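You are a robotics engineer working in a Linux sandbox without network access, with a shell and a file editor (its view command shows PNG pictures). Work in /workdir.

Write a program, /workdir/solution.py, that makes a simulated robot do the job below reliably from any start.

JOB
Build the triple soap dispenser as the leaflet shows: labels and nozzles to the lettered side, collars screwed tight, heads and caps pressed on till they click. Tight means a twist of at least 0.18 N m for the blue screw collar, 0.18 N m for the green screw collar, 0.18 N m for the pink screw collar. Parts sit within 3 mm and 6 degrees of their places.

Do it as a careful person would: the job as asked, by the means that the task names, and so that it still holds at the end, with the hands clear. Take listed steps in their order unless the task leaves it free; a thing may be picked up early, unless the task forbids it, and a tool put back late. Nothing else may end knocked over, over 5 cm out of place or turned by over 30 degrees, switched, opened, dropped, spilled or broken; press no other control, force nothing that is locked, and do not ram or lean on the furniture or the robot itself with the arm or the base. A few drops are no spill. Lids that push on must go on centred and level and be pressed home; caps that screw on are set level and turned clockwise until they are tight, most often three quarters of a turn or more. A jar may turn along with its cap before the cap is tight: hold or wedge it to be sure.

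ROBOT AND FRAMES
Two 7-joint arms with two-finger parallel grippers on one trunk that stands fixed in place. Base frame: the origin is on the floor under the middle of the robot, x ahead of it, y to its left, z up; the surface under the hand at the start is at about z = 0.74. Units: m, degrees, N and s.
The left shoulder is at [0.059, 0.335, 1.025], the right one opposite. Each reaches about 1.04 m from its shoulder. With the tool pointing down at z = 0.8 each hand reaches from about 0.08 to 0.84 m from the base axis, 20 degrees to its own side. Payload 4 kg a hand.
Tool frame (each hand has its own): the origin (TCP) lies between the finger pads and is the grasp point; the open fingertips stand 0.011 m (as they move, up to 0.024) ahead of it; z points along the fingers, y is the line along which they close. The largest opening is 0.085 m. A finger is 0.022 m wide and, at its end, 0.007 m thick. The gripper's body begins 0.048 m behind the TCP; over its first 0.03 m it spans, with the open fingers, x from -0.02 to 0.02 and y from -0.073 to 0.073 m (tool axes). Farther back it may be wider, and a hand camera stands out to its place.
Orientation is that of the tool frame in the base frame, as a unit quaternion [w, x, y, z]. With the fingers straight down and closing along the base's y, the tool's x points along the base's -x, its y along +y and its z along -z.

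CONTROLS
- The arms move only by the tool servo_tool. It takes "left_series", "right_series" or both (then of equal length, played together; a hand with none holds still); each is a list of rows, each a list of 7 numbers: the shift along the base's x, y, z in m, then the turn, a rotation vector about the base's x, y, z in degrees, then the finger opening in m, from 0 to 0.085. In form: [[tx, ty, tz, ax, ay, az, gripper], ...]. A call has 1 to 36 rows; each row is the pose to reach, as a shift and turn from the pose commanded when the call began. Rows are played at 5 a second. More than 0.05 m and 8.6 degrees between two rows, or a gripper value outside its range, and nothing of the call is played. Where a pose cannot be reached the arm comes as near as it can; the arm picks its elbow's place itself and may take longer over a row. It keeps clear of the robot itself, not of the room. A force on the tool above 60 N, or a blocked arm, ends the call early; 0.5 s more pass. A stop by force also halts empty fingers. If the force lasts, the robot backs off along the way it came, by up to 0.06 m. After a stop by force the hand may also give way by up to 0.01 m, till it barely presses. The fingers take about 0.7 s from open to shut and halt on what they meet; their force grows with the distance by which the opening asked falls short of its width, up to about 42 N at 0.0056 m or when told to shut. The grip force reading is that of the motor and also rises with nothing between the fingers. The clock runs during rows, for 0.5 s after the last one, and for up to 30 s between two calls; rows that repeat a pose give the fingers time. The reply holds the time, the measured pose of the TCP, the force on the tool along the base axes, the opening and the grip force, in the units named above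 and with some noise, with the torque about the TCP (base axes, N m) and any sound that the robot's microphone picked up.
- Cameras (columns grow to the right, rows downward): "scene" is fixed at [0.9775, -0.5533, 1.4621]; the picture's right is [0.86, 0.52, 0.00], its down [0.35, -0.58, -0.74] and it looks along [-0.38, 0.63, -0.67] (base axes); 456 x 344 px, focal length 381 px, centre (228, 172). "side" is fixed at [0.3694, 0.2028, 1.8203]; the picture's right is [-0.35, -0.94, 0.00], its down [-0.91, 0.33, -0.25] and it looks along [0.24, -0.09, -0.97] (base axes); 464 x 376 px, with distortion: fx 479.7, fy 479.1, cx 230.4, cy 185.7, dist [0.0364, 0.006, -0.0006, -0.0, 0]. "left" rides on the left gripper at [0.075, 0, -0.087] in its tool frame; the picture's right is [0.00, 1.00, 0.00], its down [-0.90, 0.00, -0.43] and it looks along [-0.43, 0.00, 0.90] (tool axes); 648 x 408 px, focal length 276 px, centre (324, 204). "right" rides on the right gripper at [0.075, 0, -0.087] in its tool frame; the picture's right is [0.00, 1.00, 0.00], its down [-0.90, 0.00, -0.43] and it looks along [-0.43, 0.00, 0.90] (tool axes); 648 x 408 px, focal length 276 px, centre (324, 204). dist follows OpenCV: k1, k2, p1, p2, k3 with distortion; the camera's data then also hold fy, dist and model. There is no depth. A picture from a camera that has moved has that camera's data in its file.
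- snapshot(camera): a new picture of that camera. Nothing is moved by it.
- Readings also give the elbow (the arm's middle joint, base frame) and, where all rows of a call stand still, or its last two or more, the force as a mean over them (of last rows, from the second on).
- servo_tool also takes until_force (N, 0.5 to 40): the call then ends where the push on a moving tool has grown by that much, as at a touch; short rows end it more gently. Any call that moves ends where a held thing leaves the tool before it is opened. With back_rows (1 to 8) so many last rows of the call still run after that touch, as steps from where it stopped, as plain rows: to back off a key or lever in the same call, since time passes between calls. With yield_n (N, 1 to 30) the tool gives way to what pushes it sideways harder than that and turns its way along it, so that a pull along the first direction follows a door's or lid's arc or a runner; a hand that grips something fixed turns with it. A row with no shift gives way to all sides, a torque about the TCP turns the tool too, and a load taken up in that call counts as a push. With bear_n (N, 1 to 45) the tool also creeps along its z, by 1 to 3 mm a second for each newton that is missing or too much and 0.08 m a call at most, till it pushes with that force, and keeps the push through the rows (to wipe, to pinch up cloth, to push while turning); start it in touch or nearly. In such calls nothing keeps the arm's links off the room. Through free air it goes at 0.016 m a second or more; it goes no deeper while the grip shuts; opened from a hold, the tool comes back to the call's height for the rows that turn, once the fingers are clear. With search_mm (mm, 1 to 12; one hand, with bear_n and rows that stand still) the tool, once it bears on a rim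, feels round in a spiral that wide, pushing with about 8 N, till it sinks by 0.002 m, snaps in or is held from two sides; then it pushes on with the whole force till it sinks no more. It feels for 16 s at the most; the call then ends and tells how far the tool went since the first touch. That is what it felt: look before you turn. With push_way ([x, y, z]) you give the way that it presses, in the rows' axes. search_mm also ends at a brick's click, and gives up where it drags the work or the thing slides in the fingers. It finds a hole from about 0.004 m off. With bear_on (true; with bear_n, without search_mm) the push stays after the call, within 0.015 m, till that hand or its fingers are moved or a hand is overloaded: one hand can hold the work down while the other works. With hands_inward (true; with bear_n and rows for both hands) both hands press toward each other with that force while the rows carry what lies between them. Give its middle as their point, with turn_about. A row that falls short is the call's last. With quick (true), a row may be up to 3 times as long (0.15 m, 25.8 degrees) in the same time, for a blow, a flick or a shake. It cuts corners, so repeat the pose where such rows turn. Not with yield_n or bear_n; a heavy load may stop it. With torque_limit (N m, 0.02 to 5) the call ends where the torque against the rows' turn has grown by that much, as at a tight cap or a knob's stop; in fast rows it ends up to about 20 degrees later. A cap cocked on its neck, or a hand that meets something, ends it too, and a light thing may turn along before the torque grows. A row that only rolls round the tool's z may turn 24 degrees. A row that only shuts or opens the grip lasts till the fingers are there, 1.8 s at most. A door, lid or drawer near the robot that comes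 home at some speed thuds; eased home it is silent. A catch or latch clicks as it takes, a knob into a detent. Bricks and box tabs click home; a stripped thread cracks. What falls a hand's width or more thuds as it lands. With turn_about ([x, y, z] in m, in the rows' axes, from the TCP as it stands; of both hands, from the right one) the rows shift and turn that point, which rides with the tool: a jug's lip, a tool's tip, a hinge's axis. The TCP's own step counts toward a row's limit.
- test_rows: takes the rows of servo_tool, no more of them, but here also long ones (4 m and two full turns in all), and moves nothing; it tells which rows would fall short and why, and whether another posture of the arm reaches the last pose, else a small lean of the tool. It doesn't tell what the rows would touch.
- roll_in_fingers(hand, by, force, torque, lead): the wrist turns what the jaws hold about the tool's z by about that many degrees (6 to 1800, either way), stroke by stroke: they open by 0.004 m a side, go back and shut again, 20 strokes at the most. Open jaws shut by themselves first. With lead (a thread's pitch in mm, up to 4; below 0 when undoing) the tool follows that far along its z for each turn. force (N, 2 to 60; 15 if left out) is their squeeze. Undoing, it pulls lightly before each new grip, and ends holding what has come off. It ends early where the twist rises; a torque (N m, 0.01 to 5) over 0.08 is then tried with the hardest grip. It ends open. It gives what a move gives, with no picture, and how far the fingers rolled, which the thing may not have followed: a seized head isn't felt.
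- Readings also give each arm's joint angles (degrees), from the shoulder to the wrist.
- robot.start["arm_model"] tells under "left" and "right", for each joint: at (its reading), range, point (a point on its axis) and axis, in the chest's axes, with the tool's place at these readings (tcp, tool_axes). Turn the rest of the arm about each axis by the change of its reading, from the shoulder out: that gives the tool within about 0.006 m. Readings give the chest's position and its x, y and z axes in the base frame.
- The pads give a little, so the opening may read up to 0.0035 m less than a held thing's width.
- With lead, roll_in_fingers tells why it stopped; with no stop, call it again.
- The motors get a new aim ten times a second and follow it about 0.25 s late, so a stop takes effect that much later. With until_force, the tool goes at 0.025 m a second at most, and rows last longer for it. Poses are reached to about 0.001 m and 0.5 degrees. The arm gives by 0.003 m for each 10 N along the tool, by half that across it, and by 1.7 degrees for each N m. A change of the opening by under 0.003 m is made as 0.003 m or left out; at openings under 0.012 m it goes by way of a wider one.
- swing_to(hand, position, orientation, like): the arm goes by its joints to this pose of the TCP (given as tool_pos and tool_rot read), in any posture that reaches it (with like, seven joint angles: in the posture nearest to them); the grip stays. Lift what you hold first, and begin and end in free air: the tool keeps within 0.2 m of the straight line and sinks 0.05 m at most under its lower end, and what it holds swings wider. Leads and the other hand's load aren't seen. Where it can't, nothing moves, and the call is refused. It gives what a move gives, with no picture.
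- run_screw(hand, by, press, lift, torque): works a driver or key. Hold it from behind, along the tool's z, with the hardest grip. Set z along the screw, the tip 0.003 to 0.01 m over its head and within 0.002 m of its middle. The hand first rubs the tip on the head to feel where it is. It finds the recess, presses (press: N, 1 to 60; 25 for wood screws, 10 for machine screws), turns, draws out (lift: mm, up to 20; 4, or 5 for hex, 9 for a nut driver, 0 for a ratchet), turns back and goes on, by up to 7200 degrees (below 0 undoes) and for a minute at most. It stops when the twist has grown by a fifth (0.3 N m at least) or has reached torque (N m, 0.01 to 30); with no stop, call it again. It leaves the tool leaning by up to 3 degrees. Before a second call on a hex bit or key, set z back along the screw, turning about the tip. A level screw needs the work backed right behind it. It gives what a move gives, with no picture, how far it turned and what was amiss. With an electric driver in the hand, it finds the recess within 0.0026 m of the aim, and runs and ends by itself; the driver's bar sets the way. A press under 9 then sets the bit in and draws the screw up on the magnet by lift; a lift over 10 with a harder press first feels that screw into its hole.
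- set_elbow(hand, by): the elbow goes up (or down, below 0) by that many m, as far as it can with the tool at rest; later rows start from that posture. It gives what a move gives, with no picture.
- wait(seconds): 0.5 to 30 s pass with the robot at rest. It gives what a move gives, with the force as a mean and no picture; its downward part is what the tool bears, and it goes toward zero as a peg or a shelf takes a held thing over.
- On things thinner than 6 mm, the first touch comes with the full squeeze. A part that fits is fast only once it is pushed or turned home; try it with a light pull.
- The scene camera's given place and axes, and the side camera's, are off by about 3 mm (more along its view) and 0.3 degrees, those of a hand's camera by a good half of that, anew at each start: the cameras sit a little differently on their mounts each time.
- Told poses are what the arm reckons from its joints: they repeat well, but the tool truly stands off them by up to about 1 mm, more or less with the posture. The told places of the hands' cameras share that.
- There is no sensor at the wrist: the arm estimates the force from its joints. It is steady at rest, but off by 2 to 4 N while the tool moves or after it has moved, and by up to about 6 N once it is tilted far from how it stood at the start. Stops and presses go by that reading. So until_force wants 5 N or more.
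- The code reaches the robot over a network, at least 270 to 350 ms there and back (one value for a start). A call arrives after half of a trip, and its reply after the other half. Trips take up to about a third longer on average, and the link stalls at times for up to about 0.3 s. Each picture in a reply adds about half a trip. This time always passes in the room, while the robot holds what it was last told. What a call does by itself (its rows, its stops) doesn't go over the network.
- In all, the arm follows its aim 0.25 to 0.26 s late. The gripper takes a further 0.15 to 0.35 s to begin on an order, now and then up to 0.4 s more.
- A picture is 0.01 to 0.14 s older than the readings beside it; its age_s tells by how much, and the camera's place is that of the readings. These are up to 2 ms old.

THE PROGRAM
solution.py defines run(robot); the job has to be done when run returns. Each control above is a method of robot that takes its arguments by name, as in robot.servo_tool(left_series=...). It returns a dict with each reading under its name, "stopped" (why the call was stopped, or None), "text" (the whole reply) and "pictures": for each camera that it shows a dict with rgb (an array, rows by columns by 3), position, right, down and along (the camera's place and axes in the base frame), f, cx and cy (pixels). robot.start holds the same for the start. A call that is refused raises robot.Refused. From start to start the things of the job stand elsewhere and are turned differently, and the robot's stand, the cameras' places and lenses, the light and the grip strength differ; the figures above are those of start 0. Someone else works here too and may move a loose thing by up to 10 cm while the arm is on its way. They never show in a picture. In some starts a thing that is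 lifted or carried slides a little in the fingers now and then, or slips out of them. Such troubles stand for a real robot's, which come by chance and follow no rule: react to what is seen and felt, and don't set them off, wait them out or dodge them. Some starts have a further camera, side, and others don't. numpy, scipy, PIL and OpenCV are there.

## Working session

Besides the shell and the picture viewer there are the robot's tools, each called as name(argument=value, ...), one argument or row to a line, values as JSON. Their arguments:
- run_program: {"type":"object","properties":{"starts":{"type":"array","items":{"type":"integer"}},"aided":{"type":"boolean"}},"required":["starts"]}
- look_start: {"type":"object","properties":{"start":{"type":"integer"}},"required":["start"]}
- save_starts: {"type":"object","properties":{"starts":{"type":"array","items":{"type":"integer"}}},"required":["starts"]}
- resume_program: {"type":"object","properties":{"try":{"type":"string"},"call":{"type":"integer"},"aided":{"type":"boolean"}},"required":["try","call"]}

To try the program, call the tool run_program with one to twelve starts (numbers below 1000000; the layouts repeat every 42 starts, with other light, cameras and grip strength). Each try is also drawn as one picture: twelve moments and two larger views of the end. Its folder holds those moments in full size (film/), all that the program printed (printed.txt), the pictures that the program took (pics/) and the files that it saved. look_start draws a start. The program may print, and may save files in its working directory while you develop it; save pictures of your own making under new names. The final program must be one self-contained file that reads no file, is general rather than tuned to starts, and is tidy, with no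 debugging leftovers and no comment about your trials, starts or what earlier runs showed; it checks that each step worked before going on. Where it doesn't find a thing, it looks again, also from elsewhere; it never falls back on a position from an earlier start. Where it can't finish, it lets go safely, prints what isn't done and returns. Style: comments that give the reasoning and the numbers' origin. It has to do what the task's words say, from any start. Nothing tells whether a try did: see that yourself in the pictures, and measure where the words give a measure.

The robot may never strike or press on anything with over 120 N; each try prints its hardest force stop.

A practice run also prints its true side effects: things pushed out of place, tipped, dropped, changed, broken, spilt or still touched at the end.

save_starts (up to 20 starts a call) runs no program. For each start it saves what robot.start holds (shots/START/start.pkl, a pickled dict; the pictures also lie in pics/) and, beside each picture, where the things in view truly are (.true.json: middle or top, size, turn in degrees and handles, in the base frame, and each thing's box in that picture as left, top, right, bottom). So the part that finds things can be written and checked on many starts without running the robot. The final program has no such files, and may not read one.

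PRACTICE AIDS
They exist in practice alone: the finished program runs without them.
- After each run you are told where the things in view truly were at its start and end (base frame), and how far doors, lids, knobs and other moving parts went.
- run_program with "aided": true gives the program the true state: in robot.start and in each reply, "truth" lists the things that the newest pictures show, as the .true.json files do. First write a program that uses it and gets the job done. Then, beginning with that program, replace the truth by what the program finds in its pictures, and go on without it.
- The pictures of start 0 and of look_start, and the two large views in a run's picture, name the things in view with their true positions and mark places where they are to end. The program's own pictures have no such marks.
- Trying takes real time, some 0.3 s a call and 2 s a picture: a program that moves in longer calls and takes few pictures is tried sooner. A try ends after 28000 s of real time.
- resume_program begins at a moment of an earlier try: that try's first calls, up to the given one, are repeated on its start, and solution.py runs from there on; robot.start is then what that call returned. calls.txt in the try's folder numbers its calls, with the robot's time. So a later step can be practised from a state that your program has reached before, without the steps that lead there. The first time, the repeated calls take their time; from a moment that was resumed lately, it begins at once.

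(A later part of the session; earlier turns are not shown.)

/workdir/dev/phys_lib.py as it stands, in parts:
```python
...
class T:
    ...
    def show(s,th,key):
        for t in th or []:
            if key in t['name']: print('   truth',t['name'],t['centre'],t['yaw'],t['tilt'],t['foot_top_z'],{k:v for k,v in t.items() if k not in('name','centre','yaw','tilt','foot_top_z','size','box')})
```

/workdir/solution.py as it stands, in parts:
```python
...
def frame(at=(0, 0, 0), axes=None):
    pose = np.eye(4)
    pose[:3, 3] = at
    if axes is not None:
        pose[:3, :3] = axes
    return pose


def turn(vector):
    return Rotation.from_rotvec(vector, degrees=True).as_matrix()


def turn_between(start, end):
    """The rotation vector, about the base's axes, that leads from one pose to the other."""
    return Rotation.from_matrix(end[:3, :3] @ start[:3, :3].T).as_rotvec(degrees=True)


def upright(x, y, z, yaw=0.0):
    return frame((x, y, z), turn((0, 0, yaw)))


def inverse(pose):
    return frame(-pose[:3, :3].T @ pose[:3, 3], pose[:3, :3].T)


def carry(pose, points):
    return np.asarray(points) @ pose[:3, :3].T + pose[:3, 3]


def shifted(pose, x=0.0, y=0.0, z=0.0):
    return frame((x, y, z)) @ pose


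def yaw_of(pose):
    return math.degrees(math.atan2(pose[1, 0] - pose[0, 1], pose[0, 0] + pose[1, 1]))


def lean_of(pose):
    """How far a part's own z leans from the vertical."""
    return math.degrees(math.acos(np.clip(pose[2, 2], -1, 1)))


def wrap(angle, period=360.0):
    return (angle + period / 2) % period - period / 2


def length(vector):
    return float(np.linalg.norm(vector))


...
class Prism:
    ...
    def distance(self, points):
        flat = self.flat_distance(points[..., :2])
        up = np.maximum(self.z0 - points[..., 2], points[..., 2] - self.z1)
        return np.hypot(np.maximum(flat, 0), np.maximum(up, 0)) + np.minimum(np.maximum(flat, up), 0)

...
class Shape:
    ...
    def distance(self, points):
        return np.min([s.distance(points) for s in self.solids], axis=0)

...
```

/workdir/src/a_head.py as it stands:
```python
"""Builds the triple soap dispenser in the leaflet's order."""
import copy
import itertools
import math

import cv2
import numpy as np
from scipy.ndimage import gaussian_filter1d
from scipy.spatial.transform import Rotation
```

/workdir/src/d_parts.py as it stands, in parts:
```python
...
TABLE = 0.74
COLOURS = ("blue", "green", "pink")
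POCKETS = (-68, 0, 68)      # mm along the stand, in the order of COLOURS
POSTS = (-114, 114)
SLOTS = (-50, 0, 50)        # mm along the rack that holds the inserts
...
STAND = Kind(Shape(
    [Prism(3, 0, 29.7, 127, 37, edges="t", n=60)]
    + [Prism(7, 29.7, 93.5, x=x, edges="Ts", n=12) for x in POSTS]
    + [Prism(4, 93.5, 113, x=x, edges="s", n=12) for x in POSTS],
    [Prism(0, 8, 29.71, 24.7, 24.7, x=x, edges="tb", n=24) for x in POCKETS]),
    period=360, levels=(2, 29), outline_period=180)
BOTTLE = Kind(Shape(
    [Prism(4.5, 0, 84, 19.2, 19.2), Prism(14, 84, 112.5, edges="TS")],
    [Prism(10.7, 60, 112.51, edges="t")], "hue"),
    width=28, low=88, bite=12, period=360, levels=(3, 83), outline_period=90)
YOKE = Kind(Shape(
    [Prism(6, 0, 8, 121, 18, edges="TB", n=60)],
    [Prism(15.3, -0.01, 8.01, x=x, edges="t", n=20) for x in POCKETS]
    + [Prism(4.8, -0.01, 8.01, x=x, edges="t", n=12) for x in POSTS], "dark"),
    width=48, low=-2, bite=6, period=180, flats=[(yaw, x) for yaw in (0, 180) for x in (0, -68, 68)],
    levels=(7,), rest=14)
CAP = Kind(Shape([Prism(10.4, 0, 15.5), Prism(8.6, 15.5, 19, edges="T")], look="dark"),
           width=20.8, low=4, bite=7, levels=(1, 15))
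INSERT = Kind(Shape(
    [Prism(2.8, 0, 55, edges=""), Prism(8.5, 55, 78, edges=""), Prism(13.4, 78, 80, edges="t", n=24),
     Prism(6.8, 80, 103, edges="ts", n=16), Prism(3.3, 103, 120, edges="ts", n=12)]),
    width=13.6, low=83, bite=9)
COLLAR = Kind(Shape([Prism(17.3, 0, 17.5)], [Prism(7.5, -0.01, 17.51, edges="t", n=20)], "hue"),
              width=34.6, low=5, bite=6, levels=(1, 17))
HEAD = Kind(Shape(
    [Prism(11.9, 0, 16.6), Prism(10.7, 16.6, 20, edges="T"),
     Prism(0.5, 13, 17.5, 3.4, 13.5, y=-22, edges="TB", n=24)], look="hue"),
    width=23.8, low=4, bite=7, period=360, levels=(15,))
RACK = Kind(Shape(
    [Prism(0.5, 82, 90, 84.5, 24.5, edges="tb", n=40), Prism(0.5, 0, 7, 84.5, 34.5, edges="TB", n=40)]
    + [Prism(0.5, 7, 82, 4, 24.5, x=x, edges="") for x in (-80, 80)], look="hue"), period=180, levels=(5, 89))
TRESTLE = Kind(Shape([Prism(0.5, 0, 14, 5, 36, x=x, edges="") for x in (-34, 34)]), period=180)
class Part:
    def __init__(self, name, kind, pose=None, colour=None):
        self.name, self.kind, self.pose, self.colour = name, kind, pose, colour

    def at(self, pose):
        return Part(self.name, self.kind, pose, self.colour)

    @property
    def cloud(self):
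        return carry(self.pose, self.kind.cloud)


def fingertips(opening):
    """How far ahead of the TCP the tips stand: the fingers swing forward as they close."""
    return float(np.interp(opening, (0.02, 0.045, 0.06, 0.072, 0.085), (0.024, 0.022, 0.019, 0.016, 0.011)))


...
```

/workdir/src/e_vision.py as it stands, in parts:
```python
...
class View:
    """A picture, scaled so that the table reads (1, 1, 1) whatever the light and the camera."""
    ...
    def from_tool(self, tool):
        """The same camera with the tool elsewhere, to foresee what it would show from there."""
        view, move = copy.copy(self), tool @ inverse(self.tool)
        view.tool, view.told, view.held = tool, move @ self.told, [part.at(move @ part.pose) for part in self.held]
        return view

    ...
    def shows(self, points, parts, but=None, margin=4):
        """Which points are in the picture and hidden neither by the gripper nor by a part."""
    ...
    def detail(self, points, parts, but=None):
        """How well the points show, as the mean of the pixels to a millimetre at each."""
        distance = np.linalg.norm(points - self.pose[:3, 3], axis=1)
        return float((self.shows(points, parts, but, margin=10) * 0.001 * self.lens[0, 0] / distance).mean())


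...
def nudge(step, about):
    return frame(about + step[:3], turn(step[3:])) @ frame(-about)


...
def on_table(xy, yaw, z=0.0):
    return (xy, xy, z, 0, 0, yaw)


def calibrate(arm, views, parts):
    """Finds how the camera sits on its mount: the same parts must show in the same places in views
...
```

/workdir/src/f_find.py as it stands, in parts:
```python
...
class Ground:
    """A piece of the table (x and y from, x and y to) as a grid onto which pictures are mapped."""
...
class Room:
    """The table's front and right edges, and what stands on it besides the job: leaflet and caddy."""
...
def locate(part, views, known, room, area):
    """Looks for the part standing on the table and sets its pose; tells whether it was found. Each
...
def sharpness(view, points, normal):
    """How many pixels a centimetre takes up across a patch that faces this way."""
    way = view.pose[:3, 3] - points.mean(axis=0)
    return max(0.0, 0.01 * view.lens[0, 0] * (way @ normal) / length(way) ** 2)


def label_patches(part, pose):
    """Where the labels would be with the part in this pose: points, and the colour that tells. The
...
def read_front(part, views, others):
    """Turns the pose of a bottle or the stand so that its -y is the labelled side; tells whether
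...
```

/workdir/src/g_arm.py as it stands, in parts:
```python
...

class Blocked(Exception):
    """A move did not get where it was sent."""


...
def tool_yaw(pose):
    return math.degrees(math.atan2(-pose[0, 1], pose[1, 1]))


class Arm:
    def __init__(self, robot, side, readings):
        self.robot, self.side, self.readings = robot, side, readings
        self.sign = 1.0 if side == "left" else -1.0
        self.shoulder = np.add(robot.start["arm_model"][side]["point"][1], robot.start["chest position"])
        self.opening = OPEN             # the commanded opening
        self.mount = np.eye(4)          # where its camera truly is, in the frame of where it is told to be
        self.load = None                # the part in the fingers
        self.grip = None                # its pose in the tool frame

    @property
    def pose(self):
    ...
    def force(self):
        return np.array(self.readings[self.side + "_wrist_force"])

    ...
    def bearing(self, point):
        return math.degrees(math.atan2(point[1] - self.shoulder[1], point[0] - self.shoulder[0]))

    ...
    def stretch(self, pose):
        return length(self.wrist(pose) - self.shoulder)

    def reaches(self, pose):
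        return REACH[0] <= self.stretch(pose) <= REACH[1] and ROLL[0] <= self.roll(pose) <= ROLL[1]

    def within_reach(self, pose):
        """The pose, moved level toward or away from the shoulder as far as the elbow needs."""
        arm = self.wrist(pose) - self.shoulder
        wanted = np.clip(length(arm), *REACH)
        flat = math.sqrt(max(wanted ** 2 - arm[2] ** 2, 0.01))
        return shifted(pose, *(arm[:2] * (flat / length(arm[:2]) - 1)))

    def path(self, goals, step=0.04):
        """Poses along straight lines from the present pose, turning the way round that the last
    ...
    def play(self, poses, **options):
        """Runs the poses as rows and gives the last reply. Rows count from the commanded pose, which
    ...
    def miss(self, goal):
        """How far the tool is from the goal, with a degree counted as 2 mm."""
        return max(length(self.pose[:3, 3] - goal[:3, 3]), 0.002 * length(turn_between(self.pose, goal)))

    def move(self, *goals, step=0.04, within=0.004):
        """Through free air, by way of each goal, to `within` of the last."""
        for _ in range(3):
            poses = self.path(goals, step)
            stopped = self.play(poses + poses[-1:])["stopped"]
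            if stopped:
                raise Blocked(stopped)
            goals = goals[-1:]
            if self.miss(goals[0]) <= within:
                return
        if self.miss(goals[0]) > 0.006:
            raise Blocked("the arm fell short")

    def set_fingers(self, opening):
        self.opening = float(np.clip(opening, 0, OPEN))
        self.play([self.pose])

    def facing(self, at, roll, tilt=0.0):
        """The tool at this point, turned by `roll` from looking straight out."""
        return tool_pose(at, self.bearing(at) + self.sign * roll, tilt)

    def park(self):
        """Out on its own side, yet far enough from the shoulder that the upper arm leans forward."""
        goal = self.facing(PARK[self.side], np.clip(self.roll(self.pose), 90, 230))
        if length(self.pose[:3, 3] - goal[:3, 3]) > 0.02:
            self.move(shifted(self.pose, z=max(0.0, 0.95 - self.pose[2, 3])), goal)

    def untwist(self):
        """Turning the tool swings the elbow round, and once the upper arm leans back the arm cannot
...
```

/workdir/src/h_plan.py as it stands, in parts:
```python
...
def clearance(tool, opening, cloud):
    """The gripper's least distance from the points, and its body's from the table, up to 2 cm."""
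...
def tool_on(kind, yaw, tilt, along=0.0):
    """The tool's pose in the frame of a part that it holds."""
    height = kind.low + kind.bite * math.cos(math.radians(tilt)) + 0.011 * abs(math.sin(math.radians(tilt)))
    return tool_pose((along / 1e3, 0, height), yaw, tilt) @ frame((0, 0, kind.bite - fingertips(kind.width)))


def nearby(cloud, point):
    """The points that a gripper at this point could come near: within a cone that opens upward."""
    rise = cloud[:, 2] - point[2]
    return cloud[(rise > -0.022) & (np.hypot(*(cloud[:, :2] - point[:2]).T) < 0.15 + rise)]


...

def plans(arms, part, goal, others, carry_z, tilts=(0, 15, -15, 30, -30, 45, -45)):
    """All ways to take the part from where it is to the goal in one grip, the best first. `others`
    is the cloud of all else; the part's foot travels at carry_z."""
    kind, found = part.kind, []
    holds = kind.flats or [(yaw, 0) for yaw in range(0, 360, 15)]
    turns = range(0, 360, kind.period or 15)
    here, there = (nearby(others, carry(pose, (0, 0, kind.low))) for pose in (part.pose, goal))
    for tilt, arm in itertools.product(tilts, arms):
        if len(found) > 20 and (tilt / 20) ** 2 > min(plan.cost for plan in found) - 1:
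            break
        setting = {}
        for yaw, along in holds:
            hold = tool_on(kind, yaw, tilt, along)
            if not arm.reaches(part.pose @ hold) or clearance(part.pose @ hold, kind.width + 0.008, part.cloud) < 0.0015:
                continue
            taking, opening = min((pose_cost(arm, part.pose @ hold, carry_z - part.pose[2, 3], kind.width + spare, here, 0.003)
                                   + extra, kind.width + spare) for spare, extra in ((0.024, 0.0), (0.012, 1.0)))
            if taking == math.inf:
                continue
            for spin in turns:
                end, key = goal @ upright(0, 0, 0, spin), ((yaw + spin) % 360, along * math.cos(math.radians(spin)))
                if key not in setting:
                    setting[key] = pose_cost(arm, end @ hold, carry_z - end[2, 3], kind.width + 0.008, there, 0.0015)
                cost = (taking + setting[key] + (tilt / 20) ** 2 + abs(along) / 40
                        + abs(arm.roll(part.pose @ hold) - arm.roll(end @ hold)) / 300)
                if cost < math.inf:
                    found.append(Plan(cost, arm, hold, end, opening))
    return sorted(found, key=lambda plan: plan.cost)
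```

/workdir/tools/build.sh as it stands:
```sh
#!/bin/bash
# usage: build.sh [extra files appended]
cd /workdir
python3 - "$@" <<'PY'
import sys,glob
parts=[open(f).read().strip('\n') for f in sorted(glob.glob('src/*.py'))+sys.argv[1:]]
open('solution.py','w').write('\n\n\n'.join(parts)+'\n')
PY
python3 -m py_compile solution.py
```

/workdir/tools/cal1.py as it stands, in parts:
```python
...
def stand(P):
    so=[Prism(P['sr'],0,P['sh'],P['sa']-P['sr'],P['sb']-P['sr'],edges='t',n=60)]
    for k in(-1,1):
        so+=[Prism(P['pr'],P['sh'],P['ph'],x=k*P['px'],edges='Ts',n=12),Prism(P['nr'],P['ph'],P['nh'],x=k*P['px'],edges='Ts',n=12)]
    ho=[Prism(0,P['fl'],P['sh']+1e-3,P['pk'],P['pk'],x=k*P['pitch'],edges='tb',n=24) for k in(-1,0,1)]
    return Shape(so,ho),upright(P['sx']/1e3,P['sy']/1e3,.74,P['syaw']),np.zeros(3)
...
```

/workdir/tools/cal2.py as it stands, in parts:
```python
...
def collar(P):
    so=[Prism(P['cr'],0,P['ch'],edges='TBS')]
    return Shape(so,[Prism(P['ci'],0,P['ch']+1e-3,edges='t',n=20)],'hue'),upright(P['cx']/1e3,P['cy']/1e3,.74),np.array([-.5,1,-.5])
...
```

```bash
cd /workdir && export OMP_NUM_THREADS=1 OPENBLAS_NUM_THREADS=1 && python3 - <<'E'
s=open('src/g_arm.py').read()
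s=s.replace('''class Blocked(Exception):
    """A move did not get where it was sent."""''','''class Setback(Exception):
    """Something did not go as planned; the step may be tried again."""''').replace("raise Blocked","raise Setback")
s=s.replace('''        self.grip = None                # its pose in the tool frame
''','''        self.grip = None                # its pose in the tool frame
        self.view = None                # its camera's last picture
''')
s=s.replace('''    @property
    def force(self):
        return np.array(self.readings[self.side + "_wrist_force"])
''','''    @property
    def twist(self):
        """The torque on the tool about the vertical; positive while it turns something clockwise."""
        return self.readings[self.side + "_torque"][2]

    def holds(self, kind):
        """The pads give by up to 3.5 mm."""
        return self.opening == 0 and -0.0045 < self.width - kind.width < 0.003
''')
s=s.replace('''    def set_fingers(self''','''    def feel_to(self, goal, force=10, step=0.01):
        """Slowly along a straight line; tells whether it touched something on the way. The force
        reading wanders by up to 4 N while the arm moves."""
        return bool(self.play(self.path([goal], step) + [goal], until_force=force)["stopped"])

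    def descend(self, goal, within=0.001):
        """Down among the parts, where nothing should be in the way."""
        self.move(shifted(goal, z=self.pose[2, 3] - goal[2, 3]), within=0.002, if_needed=True)
        if self.feel_to(goal):
            raise Setback("something is in the way of the hand")
        self.move(goal, step=0.005, within=within, if_needed=True)

    def rise(self, height):
        """Straight up to this height of the TCP."""
        if height > self.pose[2, 3] + 0.002:
            self.move(self.within_reach(shifted(self.pose, z=height - self.pose[2, 3])), step=0.02, within=0.006)

    def press(self, force):
        """Bears straight down with this force; tells whether something snapped in."""
        return "heard: snap" in self.play([self.pose] * 8, bear_n=force, push_way=[0, 0, -1])["text"]

    def look(self):
        self.view = View(self.robot.snapshot(camera=self.side)["pictures"][self.side], self)
        return self.view

    def set_fingers(self''')
s=s.replace('''    def move(self, *goals, step=0.04, within=0.004):
        """Through free air, by way of each goal, to `within` of the last."""
''','''    def move(self, *goals, step=0.04, within=0.004, if_needed=False):
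        """Through free air, by way of each goal, to `within` of the last."""
        if if_needed and self.miss(goals[-1]) <= within:
            return
''')
open('src/g_arm.py','w').write(s)
s=open('src/d_parts.py').read()
s=s.replace('''        self.name, self.kind, self.pose, self.colour = name, kind, pose, colour
''','''        self.name, self.kind, self.pose, self.colour = name, kind, pose, colour
        self.last_seen = None       # x and y, while it has no pose
        self.front_known = False    # for labelled parts: whether the pose tells which side has the label
        self.racked = kind is INSERT

    def lose(self, where):
        self.pose, self.last_seen, self.front_known = None, where[:2, 3], False
''')
open('src/d_parts.py','w').write(s)
E
cat > src/i_bench.py <<'E'
# ------------------------------------------------------------------------------------------------
# What is on the table, and the looking that keeps this up to date
# ------------------------------------------------------------------------------------------------

CEILING = 1.02      # for the TCP: the wrist stands 0.38 m higher, and a shelf hangs at 1.41
# x, y toward the arm's own side, roll and tilt of views that together cover the table and, being
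# turned different ways, tell how the camera sits on its mount.
SURVEY = ((0.62, 0.42, 40, 12), (0.62, 0.14, 40, 12), (0.52, 0.14, 115, 0),
          (0.52, 0.42, 80, 0), (0.42, 0.42, 170, 10), (0.42, 0.14, 205, 10))


class Bench:
    def __init__(self, robot):
        readings = dict(robot.start)
        self.arms = [Arm(robot, side, readings) for side in ("left", "right")]
        self.room = None
        self.stand = Part("stand", STAND, colour="slate")
        self.rack = Part("rack", RACK, colour="wood")
        self.trestle = Part("yoke rest", TRESTLE)
        self.fitted = [self.stand]
        self.loose = ([Part(colour + " bottle", BOTTLE, colour=colour) for colour in COLOURS] + [Part("yoke", YOKE, colour="slate")]
                      + [Part(f"{colour} {name}", kind, colour=colour)
                         for name, kind in (("collar", COLLAR), ("head", HEAD)) for colour in COLOURS]
                      + [Part("cap", CAP, colour="black") for _ in POSTS] + [Part("insert", INSERT, colour="white") for _ in SLOTS])

    def standing(self, but=None):
        """The parts that are in no hand and whose place is known."""
        return [part for part in self.fitted + self.loose + [self.rack, self.trestle]
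                if part.pose is not None and part is not but and all(part is not arm.load for arm in self.arms)]

    def cloud(self, but=None):
        return np.concatenate([part.cloud for part in self.standing(but)] + [self.room.cloud])

    def carry_height(self, but=None):
        """A level 15 mm above all parts; a bottle that may have been missed counts too."""
        return max([part.cloud[:, 2].max() for part in self.standing(but)] + [TABLE + BOTTLE.shape.height]) + 0.015

    # -- moving about ----------------------------------------------------------------------------

    def is_clear(self, arm, tool, cloud, least=0.006):
        if clearance(tool, max(arm.width, arm.opening), cloud) < least:
            return False
        if not arm.load:
            return True
        points, shape = carry(inverse(tool @ arm.grip), cloud), arm.load.kind.shape
        points = points[np.abs(points).max(axis=1) < max(shape.radius, shape.height) + least]
        return shape.distance(points).min(initial=1.0) > least

    def call_on(self, arm):
        """Only one arm works at a time; the other waits at its side."""
        for other in self.arms:
            if other is not arm:
                other.park()
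        if not arm.load:
            arm.untwist()

    def travel(self, arm, goal):
        """Above the parts; higher, or nearer the robot, where the leaflet or the caddy is in the way."""
        self.call_on(arm)
        cloud = self.cloud()
        for up, back in ((0, 0), (0.03, 0), (0.03, 0.06), (0.06, 0.12), (0.12, 0.18)):
            by_way_of = [arm.within_reach(shifted(pose, x=-back, z=np.clip(CEILING - pose[2, 3], 0, up)))
                         for pose in (arm.pose, goal) if up]
            if all(self.is_clear(arm, pose, cloud) for pose in arm.path(by_way_of + [goal], 0.02)[1:-2]):
                break
        log("travel", up, back) if up else None
        arm.move(*by_way_of, goal)

    def look_at(self, points, arms, normal=None):
        """Takes a picture from where the points show best, if they can be seen at all. A patch of wall
        has a `normal`. A loaded hand only shifts."""
        parts, options = self.standing(), []
        for arm in arms:
            if arm.load:
                tools = [shifted(arm.pose, x, y) for x, y in itertools.product(np.linspace(-0.08, 0.08, 5), repeat=2)]
            else:
                tools = [arm.facing((*(points.mean(axis=0)[:2] + shift), self.carry_height() + 0.05), roll, tilt)
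                         for shift in itertools.product(np.linspace(-0.16, 0.16, 5), repeat=2)
                         for roll in range(45, 280, 45) for tilt in (0, 25)]
            for tool in filter(arm.reaches, tools):
                view = arm.view.from_tool(tool)
                worth = view.detail(points, parts) * (1 if normal is None else sharpness(view, points, normal))
                effort = length(tool[:3, 3] - arm.pose[:3, 3]) + abs(arm.roll(tool) - arm.roll(arm.pose)) / 400
                options.append((worth / (1 + effort), arm, tool))
        cloud = self.cloud()
        for worth, arm, tool in sorted(options, key=lambda option: -option[0]):
            if worth > 0 and self.is_clear(arm, tool, cloud, 0.012):
                self.travel(arm, tool)
                return [arm.look()]
        return []

    # -- finding ---------------------------------------------------------------------------------

    def survey(self):
        views = []
        for arm in reversed(self.arms):
            arm.untwist()
        for arm in self.arms:
            self.call_on(arm)
            for x, y, roll, tilt in SURVEY:
                arm.move(arm.facing((x, arm.sign * y, CEILING), roll, tilt))
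                views.append(arm.look())
        self.room = Room(views)
        wanted = self.loose[:3] + [self.rack, self.stand] + [part for part in self.loose[3:] if not part.racked]
        for part in wanted:         # tall parts first, since they hide the others
            self.spot(part, views, self.room.area)
        for arm in self.arms:
            calibrate(arm, [view for view in views if view.arm is arm], self.standing())
        for part in self.standing():
            clearest = max(views, key=lambda view: view.detail(part.cloud[::5], self.standing(part)))
            self.refit(part, [clearest])
            if part.kind in (STAND, BOTTLE):
                part.front_known = read_front(part, views, self.standing())
        for part in wanted:
            if part.pose is None:
                self.find(part)

    def spot(self, part, views, area):
        """Looks for a part in these views, and places what goes with it."""
        if not locate(part, views, self.standing(part), self.room, area):
            return False
        if part.kind is YOKE:
            self.trestle.pose = shifted(part.pose, z=-YOKE.rest)
        if part is self.rack:
            slots = [Part("slot", INSERT, part.pose @ frame((x / 1e3, 0, 0.012)), "white") for x in SLOTS]
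            slots.sort(key=lambda slot: -Fit([slot], views, [part], on_table(0.002, 0), 0.003).support)
            for insert, slot in zip([other for other in self.loose if other.racked], slots):
                insert.pose = slot.pose
        return True

    def find(self, part):
        """Looks for a part from new places: first round where it was, then all over the table."""
        if part.racked:
            for other in [self.rack] + [other for other in self.loose if other.racked]:
                other.lose(frame((*part.last_seen, 0)))
            part = self.rack
        areas = [self.room.area]
        if part.last_seen is not None:
            margin = 0.12 + part.kind.shape.radius      # it may have been moved by 10 cm
            areas.insert(0, (*(part.last_seen - margin), *(part.last_seen + margin)))
        for area in areas:
            xy = Ground(area, 0.02).xy.reshape(-1, 2)
            unseen = np.column_stack([xy, np.full(len(xy), TABLE + 0.01)])[self.room.holds(xy) & (xy[:, 0] < 0.93)]
            views = []
            while len(unseen) and len(views) < 12:
                crowd = np.linalg.norm(unseen[:, None, :2] - unseen[::5, :2], axis=2) < 0.17
                patch = crowd[:, crowd.sum(axis=0).argmax()]
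                new = self.look_at(unseen[patch], self.arms)
                views += new
                if new and self.spot(part, views, area):
                    return
                shown = new[0].shows(unseen, self.standing(), margin=25) if new else patch
                unseen = unseen[~(shown if shown.any() else patch)]
        raise Setback(f"the {part.name} is nowhere to be seen")

    def find_front(self, part):
        """Looks at one side after the other until it is clear which has the label."""
        views, first = [], part.pose
        for yaw in range(0, 360, part.kind.outline_period):
            if not part.front_known:
                side = first @ upright(0, 0, 0, yaw)
                views += self.look_at(np.concatenate([p for p, _ in label_patches(part, side)]), self.arms, -side[:3, 1])
                if not self.refit(part, views[-1:]):
                    part.lose(part.pose)
                    raise Setback(f"the {part.name} is not where it was")
                part.front_known = read_front(part, views, self.standing())
        if not part.front_known:
            raise Setback(f"the label of the {part.name} cannot be made out")

    # -- measuring -------------------------------------------------------------------------------

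    def refit(self, part, views, reach=0.005):
        """Sets a standing part onto its edges; tells whether it is there, as far as the views show."""
        trial = part.at(part.pose)
        fit = Fit([trial], views, self.standing(part), on_table(reach, 6 if part.kind.period else 0), reach) if views else None
        if not fit or fit.count < 20:
            return True
        log("refit", part.name, np.round(fit.moved[[0, 1, 5]] * (1e3, 1e3, 1), 1), round(fit.support, 2), fit.count)
        if fit.support > 0.35:
            part.pose = trial.pose
        return fit.support > 0.35

    def check_around(self, part, view):
        """Measures a part and its neighbours anew; those that have gone are sought in the same view."""
        for other in self.loose:
            if other.pose is not None and length(other.pose[:2, 3] - part.pose[:2, 3]) < 0.13 and other is not part:
                if view.shows(other.cloud[::5], self.standing(other)).mean() > 0.7 and not self.refit(other, [view]):
                    other.lose(other.pose)
                    if not other.racked:
                        self.spot(other, [view], (*(other.last_seen - 0.2), *(other.last_seen + 0.2)))
        if not self.refit(part, [view]):
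            part.lose(part.pose)
            raise Setback(f"the {part.name} is not where it was")

    def measure_build(self, views, reach):
        """Fits all that is built so far as one body; tells whether it is there. Its height is left a
        little free, since the arm's own reckoning is off by up to 1 mm."""
        level = upright(*self.stand.pose[:2, 3], TABLE, yaw_of(self.stand.pose)) @ inverse(self.stand.pose)
        trials = [part.at(level @ part.pose) for part in self.fitted]
        others = trials + [part for part in self.standing() if part not in self.fitted]
        fit = Fit(trials, views, others, on_table(0.003, 1.5, z=0.0007), reach)
        log("build", np.round(fit.moved[[0, 1, 2, 5]] * (1e3, 1e3, 1e3, 1), 1), round(fit.support, 2), fit.count, np.round(fit.doubt[[0, 1, 5]] * (1e3, 1e3, 1), 2))
        if fit.support > 0.35:
            for part, trial in zip(self.fitted, trials):
                part.pose = trial.pose
        return fit.support > 0.35
E
cat > src/j_job.py <<'E'
# ------------------------------------------------------------------------------------------------
# The job
# ------------------------------------------------------------------------------------------------

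class Step:
    """One part to fit: its foot goes to `x` and `z` in the stand's frame, centred on the `host`
    below it if there is one. It may first meet something `entry` higher, and rests up to `proud`
    higher until it is pressed. All in mm, as felt with the parts."""

    def __init__(self, kind, colour, x, z, entry, proud=0.0, host=None):
        self.kind, self.colour, self.host = kind, colour, host
        self.x, self.z, self.entry, self.proud = x / 1e3, z / 1e3, entry / 1e3, proud / 1e3


STEPS = ([Step(BOTTLE, colour, x, 8, 22) for colour, x in zip(COLOURS, POCKETS)]
         + [Step(YOKE, "slate", 0, 93.5, 27)]
         + [Step(CAP, "black", x, 101.5, 12, proud=1.7) for x in POSTS]
         + [Step(INSERT, "white", x, 42.5, 78, host=BOTTLE) for x in POCKETS]
         + [Step(COLLAR, colour, x, 113.8, 49, host=BOTTLE) for colour, x in zip(COLOURS, POCKETS)]
         + [Step(HEAD, colour, x, 152, 11, proud=1.2, host=INSERT) for colour, x in zip(COLOURS, POCKETS)])

# Where to try next when a part lands on a rim, in mm along the tool's level x and y. The fits leave
# 0.7 mm of play or more, and depth along the camera's view (x) is seen worst.
RETRIES = ((0, 0), (0, 0), (0.8, 0), (-0.8, 0), (0, 0.8), (0, -0.8), (1.6, 0.6), (-1.6, -0.6), (1.6, -0.6), (-1.6, 0.6))
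PITCH = 0.003       # of the collar's thread, which is two turns long
TIGHT = 0.3         # N m; the job asks for 0.18, and the fingers slip at 0.5 or more


class Job:
    def __init__(self, robot):
        self.bench = Bench(robot)

    def host_of(self, step):
        pocket = carry(self.bench.stand.pose, (step.x, 0, 0))
        return min((part for part in self.bench.fitted if part.kind is step.host),
                   key=lambda part: length(part.pose[:2, 3] - pocket[:2]))

    def place_of(self, step):
        place = self.bench.stand.pose @ frame((step.x, 0, step.z))
        if step.host:
            place[:2, 3] = self.host_of(step).pose[:2, 3]
        return place

    def carry_out(self, step):
        bench = self.bench
        for _ in range(8):
            try:
                if bench.stand.pose is None:
                    bench.find(bench.stand)
                bench.find_front(bench.stand)
                part, plan, direct = self.choose(step)
                self.take(part, plan)
                if not direct:
                    self.set_down(plan.arm, plan.goal)
                    continue
                self.put(step, plan)
                return self.fasten(step, part, plan.arm)
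            except Setback as why:
                print(f"Setback: {why}")
                self.recover()
        raise Setback("too many setbacks")

    # -- choosing --------------------------------------------------------------------------------

    def ways(self, part, goal, **options):
        return plans(self.bench.arms, part, goal, self.bench.cloud(part), self.bench.carry_height(part), **options)

    def choose(self, step):
        """The part, how to carry it, and whether that leads to its place. Where no one grip suits
        both ends, it leads to an open spot from which one does."""
        parts = [part for part in self.bench.loose if (part.kind, part.colour) == (step.kind, step.colour)]
        for part in parts:
            if part.pose is None:
                self.bench.find(part)
            if part.kind is BOTTLE:
                self.bench.find_front(part)
        goal = self.place_of(step)
        direct = [(part, plan) for part in parts for plan in self.ways(part, goal)[:1]]
        if direct:
            return (*min(direct, key=lambda entry: entry[1].cost), True)
        for part, spot in itertools.product(parts, self.open_spots(parts[0])):
            tried = []
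            for plan in self.ways(part, spot, any_turn=True):
                yaw = round(yaw_of(plan.goal) / 45) if part.kind.period else 0
                if yaw not in tried:
                    tried.append(yaw)
                    if plans(self.bench.arms, part.at(plan.goal), goal, self.bench.cloud(part), self.bench.carry_height(part)):
                        return part, plan, False
        raise Setback(f"no grip reaches the {parts[0].name}")

    def open_spots(self, part, count=4):
        """Places on the table with the most room round them, near where both arms reach best."""
        xy = Ground((0.3, -0.4, 0.7, 0.4), 0.02).xy.reshape(-1, 2)
        xy = xy[self.bench.room.holds(xy, part.kind.shape.radius + 0.025)]
        room = KDTree(self.bench.cloud(part)[:, :2]).query(xy)[0] - part.kind.shape.radius
        worth = np.where(room > 0.01, np.minimum(room, 0.07) - 0.15 * np.linalg.norm(xy - (0.45, 0), axis=1), -np.inf)
        spots = []
        while len(spots) < count and worth.max(initial=-np.inf) > -np.inf:
            best = xy[worth.argmax()]
            spots.append(upright(*best, TABLE))
            worth[np.linalg.norm(xy - best, axis=1) < 0.1] = -np.inf
        return spots

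    # -- taking ----------------------------------------------------------------------------------

    def above(self, tool, part_pose, part=None):
        """The tool raised till the part's foot is at the carrying height."""
        return shifted(tool, z=self.bench.carry_height(part) - part_pose[2, 3])

    def take(self, part, plan):
        bench, arm, kind = self.bench, plan.arm, part.kind
        log("TAKE", part.name, arm.side, "cost", round(plan.cost, 1), "tilt", round(180 - lean_of(plan.hold)), "roll", round(arm.roll(part.pose @ plan.hold)), round(arm.roll(plan.goal @ plan.hold)))
        arm.opening = plan.opening
        bench.travel(arm, self.above(part.pose @ plan.hold, part.pose, part))
        bench.check_around(part, arm.look())
        if clearance(part.pose @ plan.hold, plan.opening, bench.cloud(part)) < 0.0015:
            raise Setback(f"there is less room round the {part.name} than it seemed")
        arm.descend(shifted(part.pose @ plan.hold, z=0.035), within=0.002)
        if not bench.refit(part, [arm.look()], 0.003):
            part.lose(part.pose)
            raise Setback(f"the {part.name} is not where it was")
        arm.descend(part.pose @ plan.hold)
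        arm.set_fingers(0)
        if not arm.holds(kind):
            part.lose(part.pose)
            raise Setback(f"the fingers did not close on the {part.name}")
        arm.load, arm.grip, part.racked = part, inverse(arm.pose) @ part.pose, False
        arm.grip[1, 3] = 0.0        # the pads have centred it
        view = arm.look()
        fit = Fit(view.held, [view], bench.standing(), (0.001, 0.0005, 0.0003, 0, 0, 5 if kind.period else 0), 0.002,
                  pivot=upright(*view.held[0].pose[:3, 3], tool_yaw(arm.pose)))
        log("gripped", round(arm.width * 1e3, 1), np.round(fit.moved[[0, 1, 2, 5]] * (1e3, 1e3, 1e3, 1), 1), round(fit.support, 2), fit.count)
        arm.grip = inverse(arm.pose) @ view.held[0].pose
        self.check_grip(arm, view)
        arm.rise(self.above(arm.pose, view.held[0].pose)[2, 3])

    def check_grip(self, arm, view):
        """Sees whether the load still sits in the fingers as it did."""
        if not arm.holds(arm.load.kind):
            raise Setback(f"the {arm.load.name} has slipped out")
        before = view.held[0].pose
        fit = Fit(view.held, [view], self.bench.standing(), (0.002, 0.0003, 0.002, 0.3, 4, 0.3), 0.004, pivot=view.tool)
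        log("in hand", round(arm.width * 1e3, 1), np.round(fit.moved * (1e3, 1e3, 1e3, 1, 1, 1), 1), round(fit.support, 2), fit.count, np.round(fit.doubt[[0, 2, 4]] * (1e3, 1e3, 1), 1))
        view.held[0].pose = before

    # -- fitting ---------------------------------------------------------------------------------

    def measure_place(self, step, views, reach):
        if not self.bench.measure_build(views, reach):
            self.bench.stand.lose(self.bench.stand.pose)
            raise Setback("the stand is not where it was")
        if step.host:
            self.bench.refit(self.host_of(step), views, 0.002)

    def put(self, step, plan):
        """Sets the load into its place; the fingers stay shut."""
        bench, arm, part = self.bench, plan.arm, plan.arm.load
        spin = upright(0, 0, 0, yaw_of(plan.goal) - yaw_of(self.place_of(step)))

        def seated():
            return self.place_of(step) @ spin @ inverse(arm.grip)

        bench.travel(arm, self.above(seated(), self.place_of(step)))
        views = [arm.look()]
        self.check_grip(arm, views[-1])
        self.measure_place(step, views, 0.005)
        if part.kind in (BOTTLE, YOKE):     # they hide their own place
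            outline = np.array([(x, y, 0.001) for x in np.linspace(-1, 1, 7) * part.kind.shape.radius * 0.7 for y in (-0.024, 0, 0.024)])
            views += bench.look_at(carry(self.place_of(step) @ frame((0, 0, step.entry + 0.002)), outline), [arm])
            self.measure_place(step, views, 0.002)
            bench.travel(arm, self.above(seated(), self.place_of(step)))
        for x, y in RETRIES:
            if arm.pose[2, 3] > seated()[2, 3] + step.entry + 0.012:
                arm.descend(shifted(seated(), z=step.entry + 0.008))
            views = views[-2:] + [arm.look()]
            self.check_grip(arm, views[-1])
            self.measure_place(step, views, 0.002)
            aim = shifted(seated(), *(turn((0, 0, tool_yaw(arm.pose))) @ (x / 1e3, y / 1e3, 0)))
            arm.move(shifted(aim, z=step.entry + 0.004), step=0.01, within=0.0004)
            log("aim", np.round((arm.pose[:3, 3] - aim[:3, 3])[:2] * 1e3, 1), np.round(turn_between(aim, arm.pose), 1))
            touched = arm.feel_to(shifted(aim, z=-0.005), force=8, step=0.004)
            left = arm.pose[2, 3] - aim[2, 3] - step.proud
            log("TOUCH", touched, round(left * 1e3, 1), np.round((arm.pose[:3, 3] - aim[:3, 3])[:2] * 1e3, 1), arm.readings[arm.side + "_wrist_force"])
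            if not arm.holds(part.kind):
                raise Setback(f"the {part.name} has slipped out")
            if left < 0.002:
                part.pose = self.place_of(step) @ spin
                return
            arm.rise(aim[2, 3] + step.entry + 0.008)
        raise Setback(f"the {part.name} does not go in")

    def let_go(self, arm):
        part, arm.load = arm.load, None
        arm.set_fingers(part.kind.width + 0.008)

    def withdraw(self, arm):
        arm.rise(min(CEILING, self.bench.carry_height() + 0.04))

    def fasten(self, step, part, arm):
        bench = self.bench
        snapped = step.proud and (arm.press(16) or arm.press(26))      # at 30 N it slides in the fingers
        self.let_go(arm)
        bench.loose.remove(part)
        bench.fitted.append(part)
        if step.proud and not snapped:
            self.press_on_top(arm, part)
        if step.proud:
            log("SNAP", snapped)
        self.withdraw(arm)
        view = arm.look()
        bench.measure_build([view], 0.002)
        if not bench.refit(part, [view], 0.003):
            log("NOT SEEN IN PLACE")
        if part.kind is COLLAR:
            self.screw(part)

    def press_on_top(self, arm, part):
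        """With the shut fingertips, the lowest edge of them over the part's axis."""
        lean = 0.011 * np.sign(-arm.pose[2, 0]) if abs(arm.pose[2, 0]) > 0.1 else 0.0
        tool = frame(carry(part.pose, (0, 0, part.kind.shape.height)), arm.pose[:3, :3]) @ frame((-lean, 0, -fingertips(0)))
        arm.rise(tool[2, 3] + 0.014)
        arm.set_fingers(0)
        arm.move(shifted(tool, z=0.008), step=0.01, within=0.001)
        arm.feel_to(shifted(tool, z=-0.005), force=6, step=0.004)
        if not any(arm.press(force) for force in (20, 32, 45, 45)):
            log("NO SNAP")

    def stroke_for(self, collar):
        """The arm and the holds, 8 degrees apart, of the best clockwise stroke round the collar. Far
        from the shoulder only a tilted tool reaches, and only over part of the circle."""
        cloud = nearby(self.bench.cloud(collar), carry(collar.pose, (0, 0, 0)))
        low, best = shifted(collar.pose, z=-2 * PITCH), (-math.inf, None, None)
        for arm, tilt in itertools.product(self.bench.arms, (0, 10, -10, 20, -20, 30, -30)):
            start = arm.bearing(collar.pose[:3, 3]) - yaw_of(collar.pose) + arm.sign * 160 + 144
            holds = [tool_on(COLLAR, start - 8 * k, tilt) for k in range(37)]
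            free = [arm.reaches(low @ hold) and arm.reaches(shifted(low @ hold, z=0.07)) and arm.stretch(low @ hold) > 0.32
                    and clearance(low @ hold, COLLAR.width + 0.002, cloud) > 0.0008 for hold in holds]
            for first, count in itertools.product(range(37), range(8, 26)):
                if first + count <= 37 and all(free[first:first + count]):
                    worth = count - abs(tilt) / 2.5 - abs(first + count / 2 - 18) / 4 - 10 * abs(arm.stretch(low @ holds[first]) - 0.52)
                    best = max(best, (worth, arm, holds[first:first + count]), key=lambda entry: entry[0])
        if not best[1]:
            raise Setback(f"no grip can turn the {collar.name}")
        return best[1:]

    def screw(self, collar):
        bench = self.bench
        arm, holds = self.stroke_for(collar)
        log("SCREW", arm.side, len(holds), "tilt", round(180 - lean_of(holds[0])), "roll", round(arm.roll(collar.pose @ holds[0])))
        arm.opening = COLLAR.width + 0.008
        bench.travel(arm, shifted(collar.pose @ holds[0], z=0.07))
        view = arm.look()
        bench.measure_build([view], 0.004)
        bench.refit(collar, [view], 0.002)
        turned, idle = 0.0, 0.0
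        arm.descend(collar.pose @ holds[0])
        while turned < 1100:
            arm.set_fingers(0)
            if not arm.holds(COLLAR):
                raise Setback(f"the fingers did not close on the {collar.name}")
            # The tool follows the lead with half a millimetre of push; the last two holds are kept for tightening.
            poses = [shifted(collar.pose @ hold, z=-0.0005 - PITCH * 8 * k / 360) for k, hold in enumerate(holds[:-2])]
            stopped = arm.play(poses[1:] + poses[-1:], torque_limit=TIGHT)["stopped"]
            angle = wrap(tool_yaw(poses[0]) - tool_yaw(arm.pose) - 150) + 150
            steps = 0
            while (stopped or arm.twist - idle > 0.15) and arm.twist - idle < 1.5 * TIGHT and steps < 8:
                arm.play([nudge(np.array([0, 0, 0, 0, 0, -3.0]), collar.pose[:3, 3]) @ arm.pose] * 2)
                steps += 1
            loaded = arm.twist
            arm.set_fingers(COLLAR.width + 0.008)
            idle, turned = arm.twist, turned + angle
            collar.pose = shifted(collar.pose, z=-PITCH * angle / 360)
            log("stroke", round(turned), bool(stopped), steps, loaded, idle, round((arm.pose[2, 3] - poses[0][2, 3]) * 1e3, 1), arm.readings[arm.side + "_elbow"][1])
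            if loaded - idle >= TIGHT:
                return self.withdraw(arm)
            arm.move(shifted(arm.pose, z=0.004), shifted(collar.pose @ holds[0], z=0.004), collar.pose @ holds[0], within=0.001)
        raise Setback(f"the {collar.name} does not get tight")

    # -- setbacks --------------------------------------------------------------------------------

    def set_down(self, arm, goal):
        part = arm.load
        self.bench.travel(arm, self.above(goal @ inverse(arm.grip), goal))
        self.check_grip(arm, arm.look())
        arm.feel_to(shifted(goal @ inverse(arm.grip), z=-0.01), force=7, step=0.005)
        part.pose = goal
        self.let_go(arm)
        self.withdraw(arm)

    def recover(self):
        """Ends with empty hands above the parts."""
        for arm in self.bench.arms:
            part = arm.load
            if part and not arm.holds(part.kind):
                part.lose(arm.pose)
                self.let_go(arm)
            elif part:
                arm.rise(min(CEILING, self.above(arm.pose, arm.pose @ arm.grip)[2, 3]))
                spot = self.open_spots(part)[0]
                self.set_down(arm, upright(*spot[:3, 3], yaw_of(arm.pose @ arm.grip)))
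            elif arm.opening == 0:
                arm.set_fingers(arm.width + 0.008)
            self.withdraw(arm)


def run(robot):
    job, steps = Job(robot), list(STEPS)
    try:
        job.bench.survey()
        while steps:
            job.carry_out(steps[0])
            steps.pop(0)
    except (Setback, robot.Refused) as why:
        print(f"Not done: the last {len(steps)} steps, because {why}")
    for arm in job.bench.arms:
        arm.park()
E
python3 - <<'E'
s=open('/workdir/src/h_plan.py').read()
s=s.replace("def plans(arms, part, goal, others, carry_z, tilts=(0, 15, -15, 30, -30, 45, -45)):","def plans(arms, part, goal, others, carry_z, any_turn=False, tilts=(0, 15, -15, 30, -30, 45, -45)):")
s=s.replace("turns = range(0, 360, kind.period or 15)","turns = range(0, 360, 15 if any_turn else kind.period or 15)")
open('/workdir/src/h_plan.py','w').write(s)
s=open('/workdir/src/a_head.py').read()
s=s.replace("from scipy.spatial.transform","from scipy.spatial import KDTree\nfrom scipy.spatial.transform")
open('/workdir/src/a_head.py','w').write(s)
E
cat > dev/trace.py <<'E'
import pickle, sys, time, traceback
_T={'log':open('log.txt','w'),'n':0,'job':None,'pics':open('views.pkl','wb')}
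def log(*a):
    j=_T['job']; t=j.bench.arms[0].readings.get('time_s',0) if j else 0
    _T['log'].write(f"{t:6.0f} "+' '.join(map(str,a))+'\n'); _T['log'].flush()
_print=print
def print(*a):
    log('PRINT',*a); _print(*a)
_init=Job.__init__
def _newinit(self,robot):
    _init(self,robot); _T['job']=self
Job.__init__=_newinit
def _look(self):
    r=self.robot.snapshot(camera=self.side); p=r['pictures'][self.side]
    self.view=View(p,self); b=_T['job'].bench
    f=sys._getframe(1); tag=f.f_code.co_name
    d={k:v for k,v in p.items() if k!='rgb'}
    d.update(png=cv2.imencode('.png',np.asarray(p['rgb']))[1].tobytes(),tool=self.pose,side=self.side,width=self.width,tag=tag,n=_T['n'],mount=self.mount.copy(),truth=r.get('truth'),
             load=(self.load.name,self.load.colour,self.grip.copy()) if self.load else None,
             parts=[(q.name,q.colour,q.pose.copy(),q in b.fitted) for q in b.standing()])
    pickle.dump(d,_T['pics']); _T['pics'].flush()
    extra=''
    if self.load and r.get('truth'):
        K=self.load.kind; key={BOTTLE:'bottle',YOKE:'yoke p',CAP:'lock',INSERT:'insert',COLLAR:'collar',HEAD:'head'}[K]
        c=carry(self.pose@self.grip,(0,-0.012*(K is HEAD),K.shape.height/2))
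        ts=[t for t in r['truth'] if key in t['name']]
        if ts:
            t=min(ts,key=lambda t:length(c-t['centre']))
            extra=f"true-held {np.round((t['centre']-c)@self.pose[:3,:3]*1e3,1)} tilt {t['tilt']} yaw {wrap(t['yaw']-yaw_of(self.pose@self.grip),K.period) if K.period else 0:.0f}"
    log('#',_T['n'],self.side,tag,extra); _T['n']+=1
    return self.view
Arm.look=_look
_call=Arm.call
def _newcall(self,control,**a):
    r=_call(self,control,**a)
    odd=[l[:150] for l in r['text'].split('\n') if l and not l.startswith(('left_','right_','chest','time','left joints','right joints'))]
    if odd and not('until_force' in a and len(odd)==1 and 'heard' not in odd[0] and 'touch' in odd[0]): log('  reply',control,[k for k in a if 'series' not in k],odd)
    j=r.get(self.side+'_joint angles'); e=r.get(self.side+'_elbow')
    if j and (j[1]<-5 or e[1]>.58): log('  posture',self.side,j,e)
    return r
Arm.call=_newcall
_run=run
def run(robot):
    t0=time.process_time()
    try: _run(robot)
    except Exception: print(traceback.format_exc()[-900:])
    log('END cpu',round(time.process_time()-t0))
    _print('t',_T['job'].bench.arms[0].readings['time_s'],'fitted',len(_T['job'].bench.fitted)-1)
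E
tools/build.sh dev/trace.py && python3 -m pyflakes solution.py 2>&1 | head
```

```text
python3.13: No module named pyflakes
```

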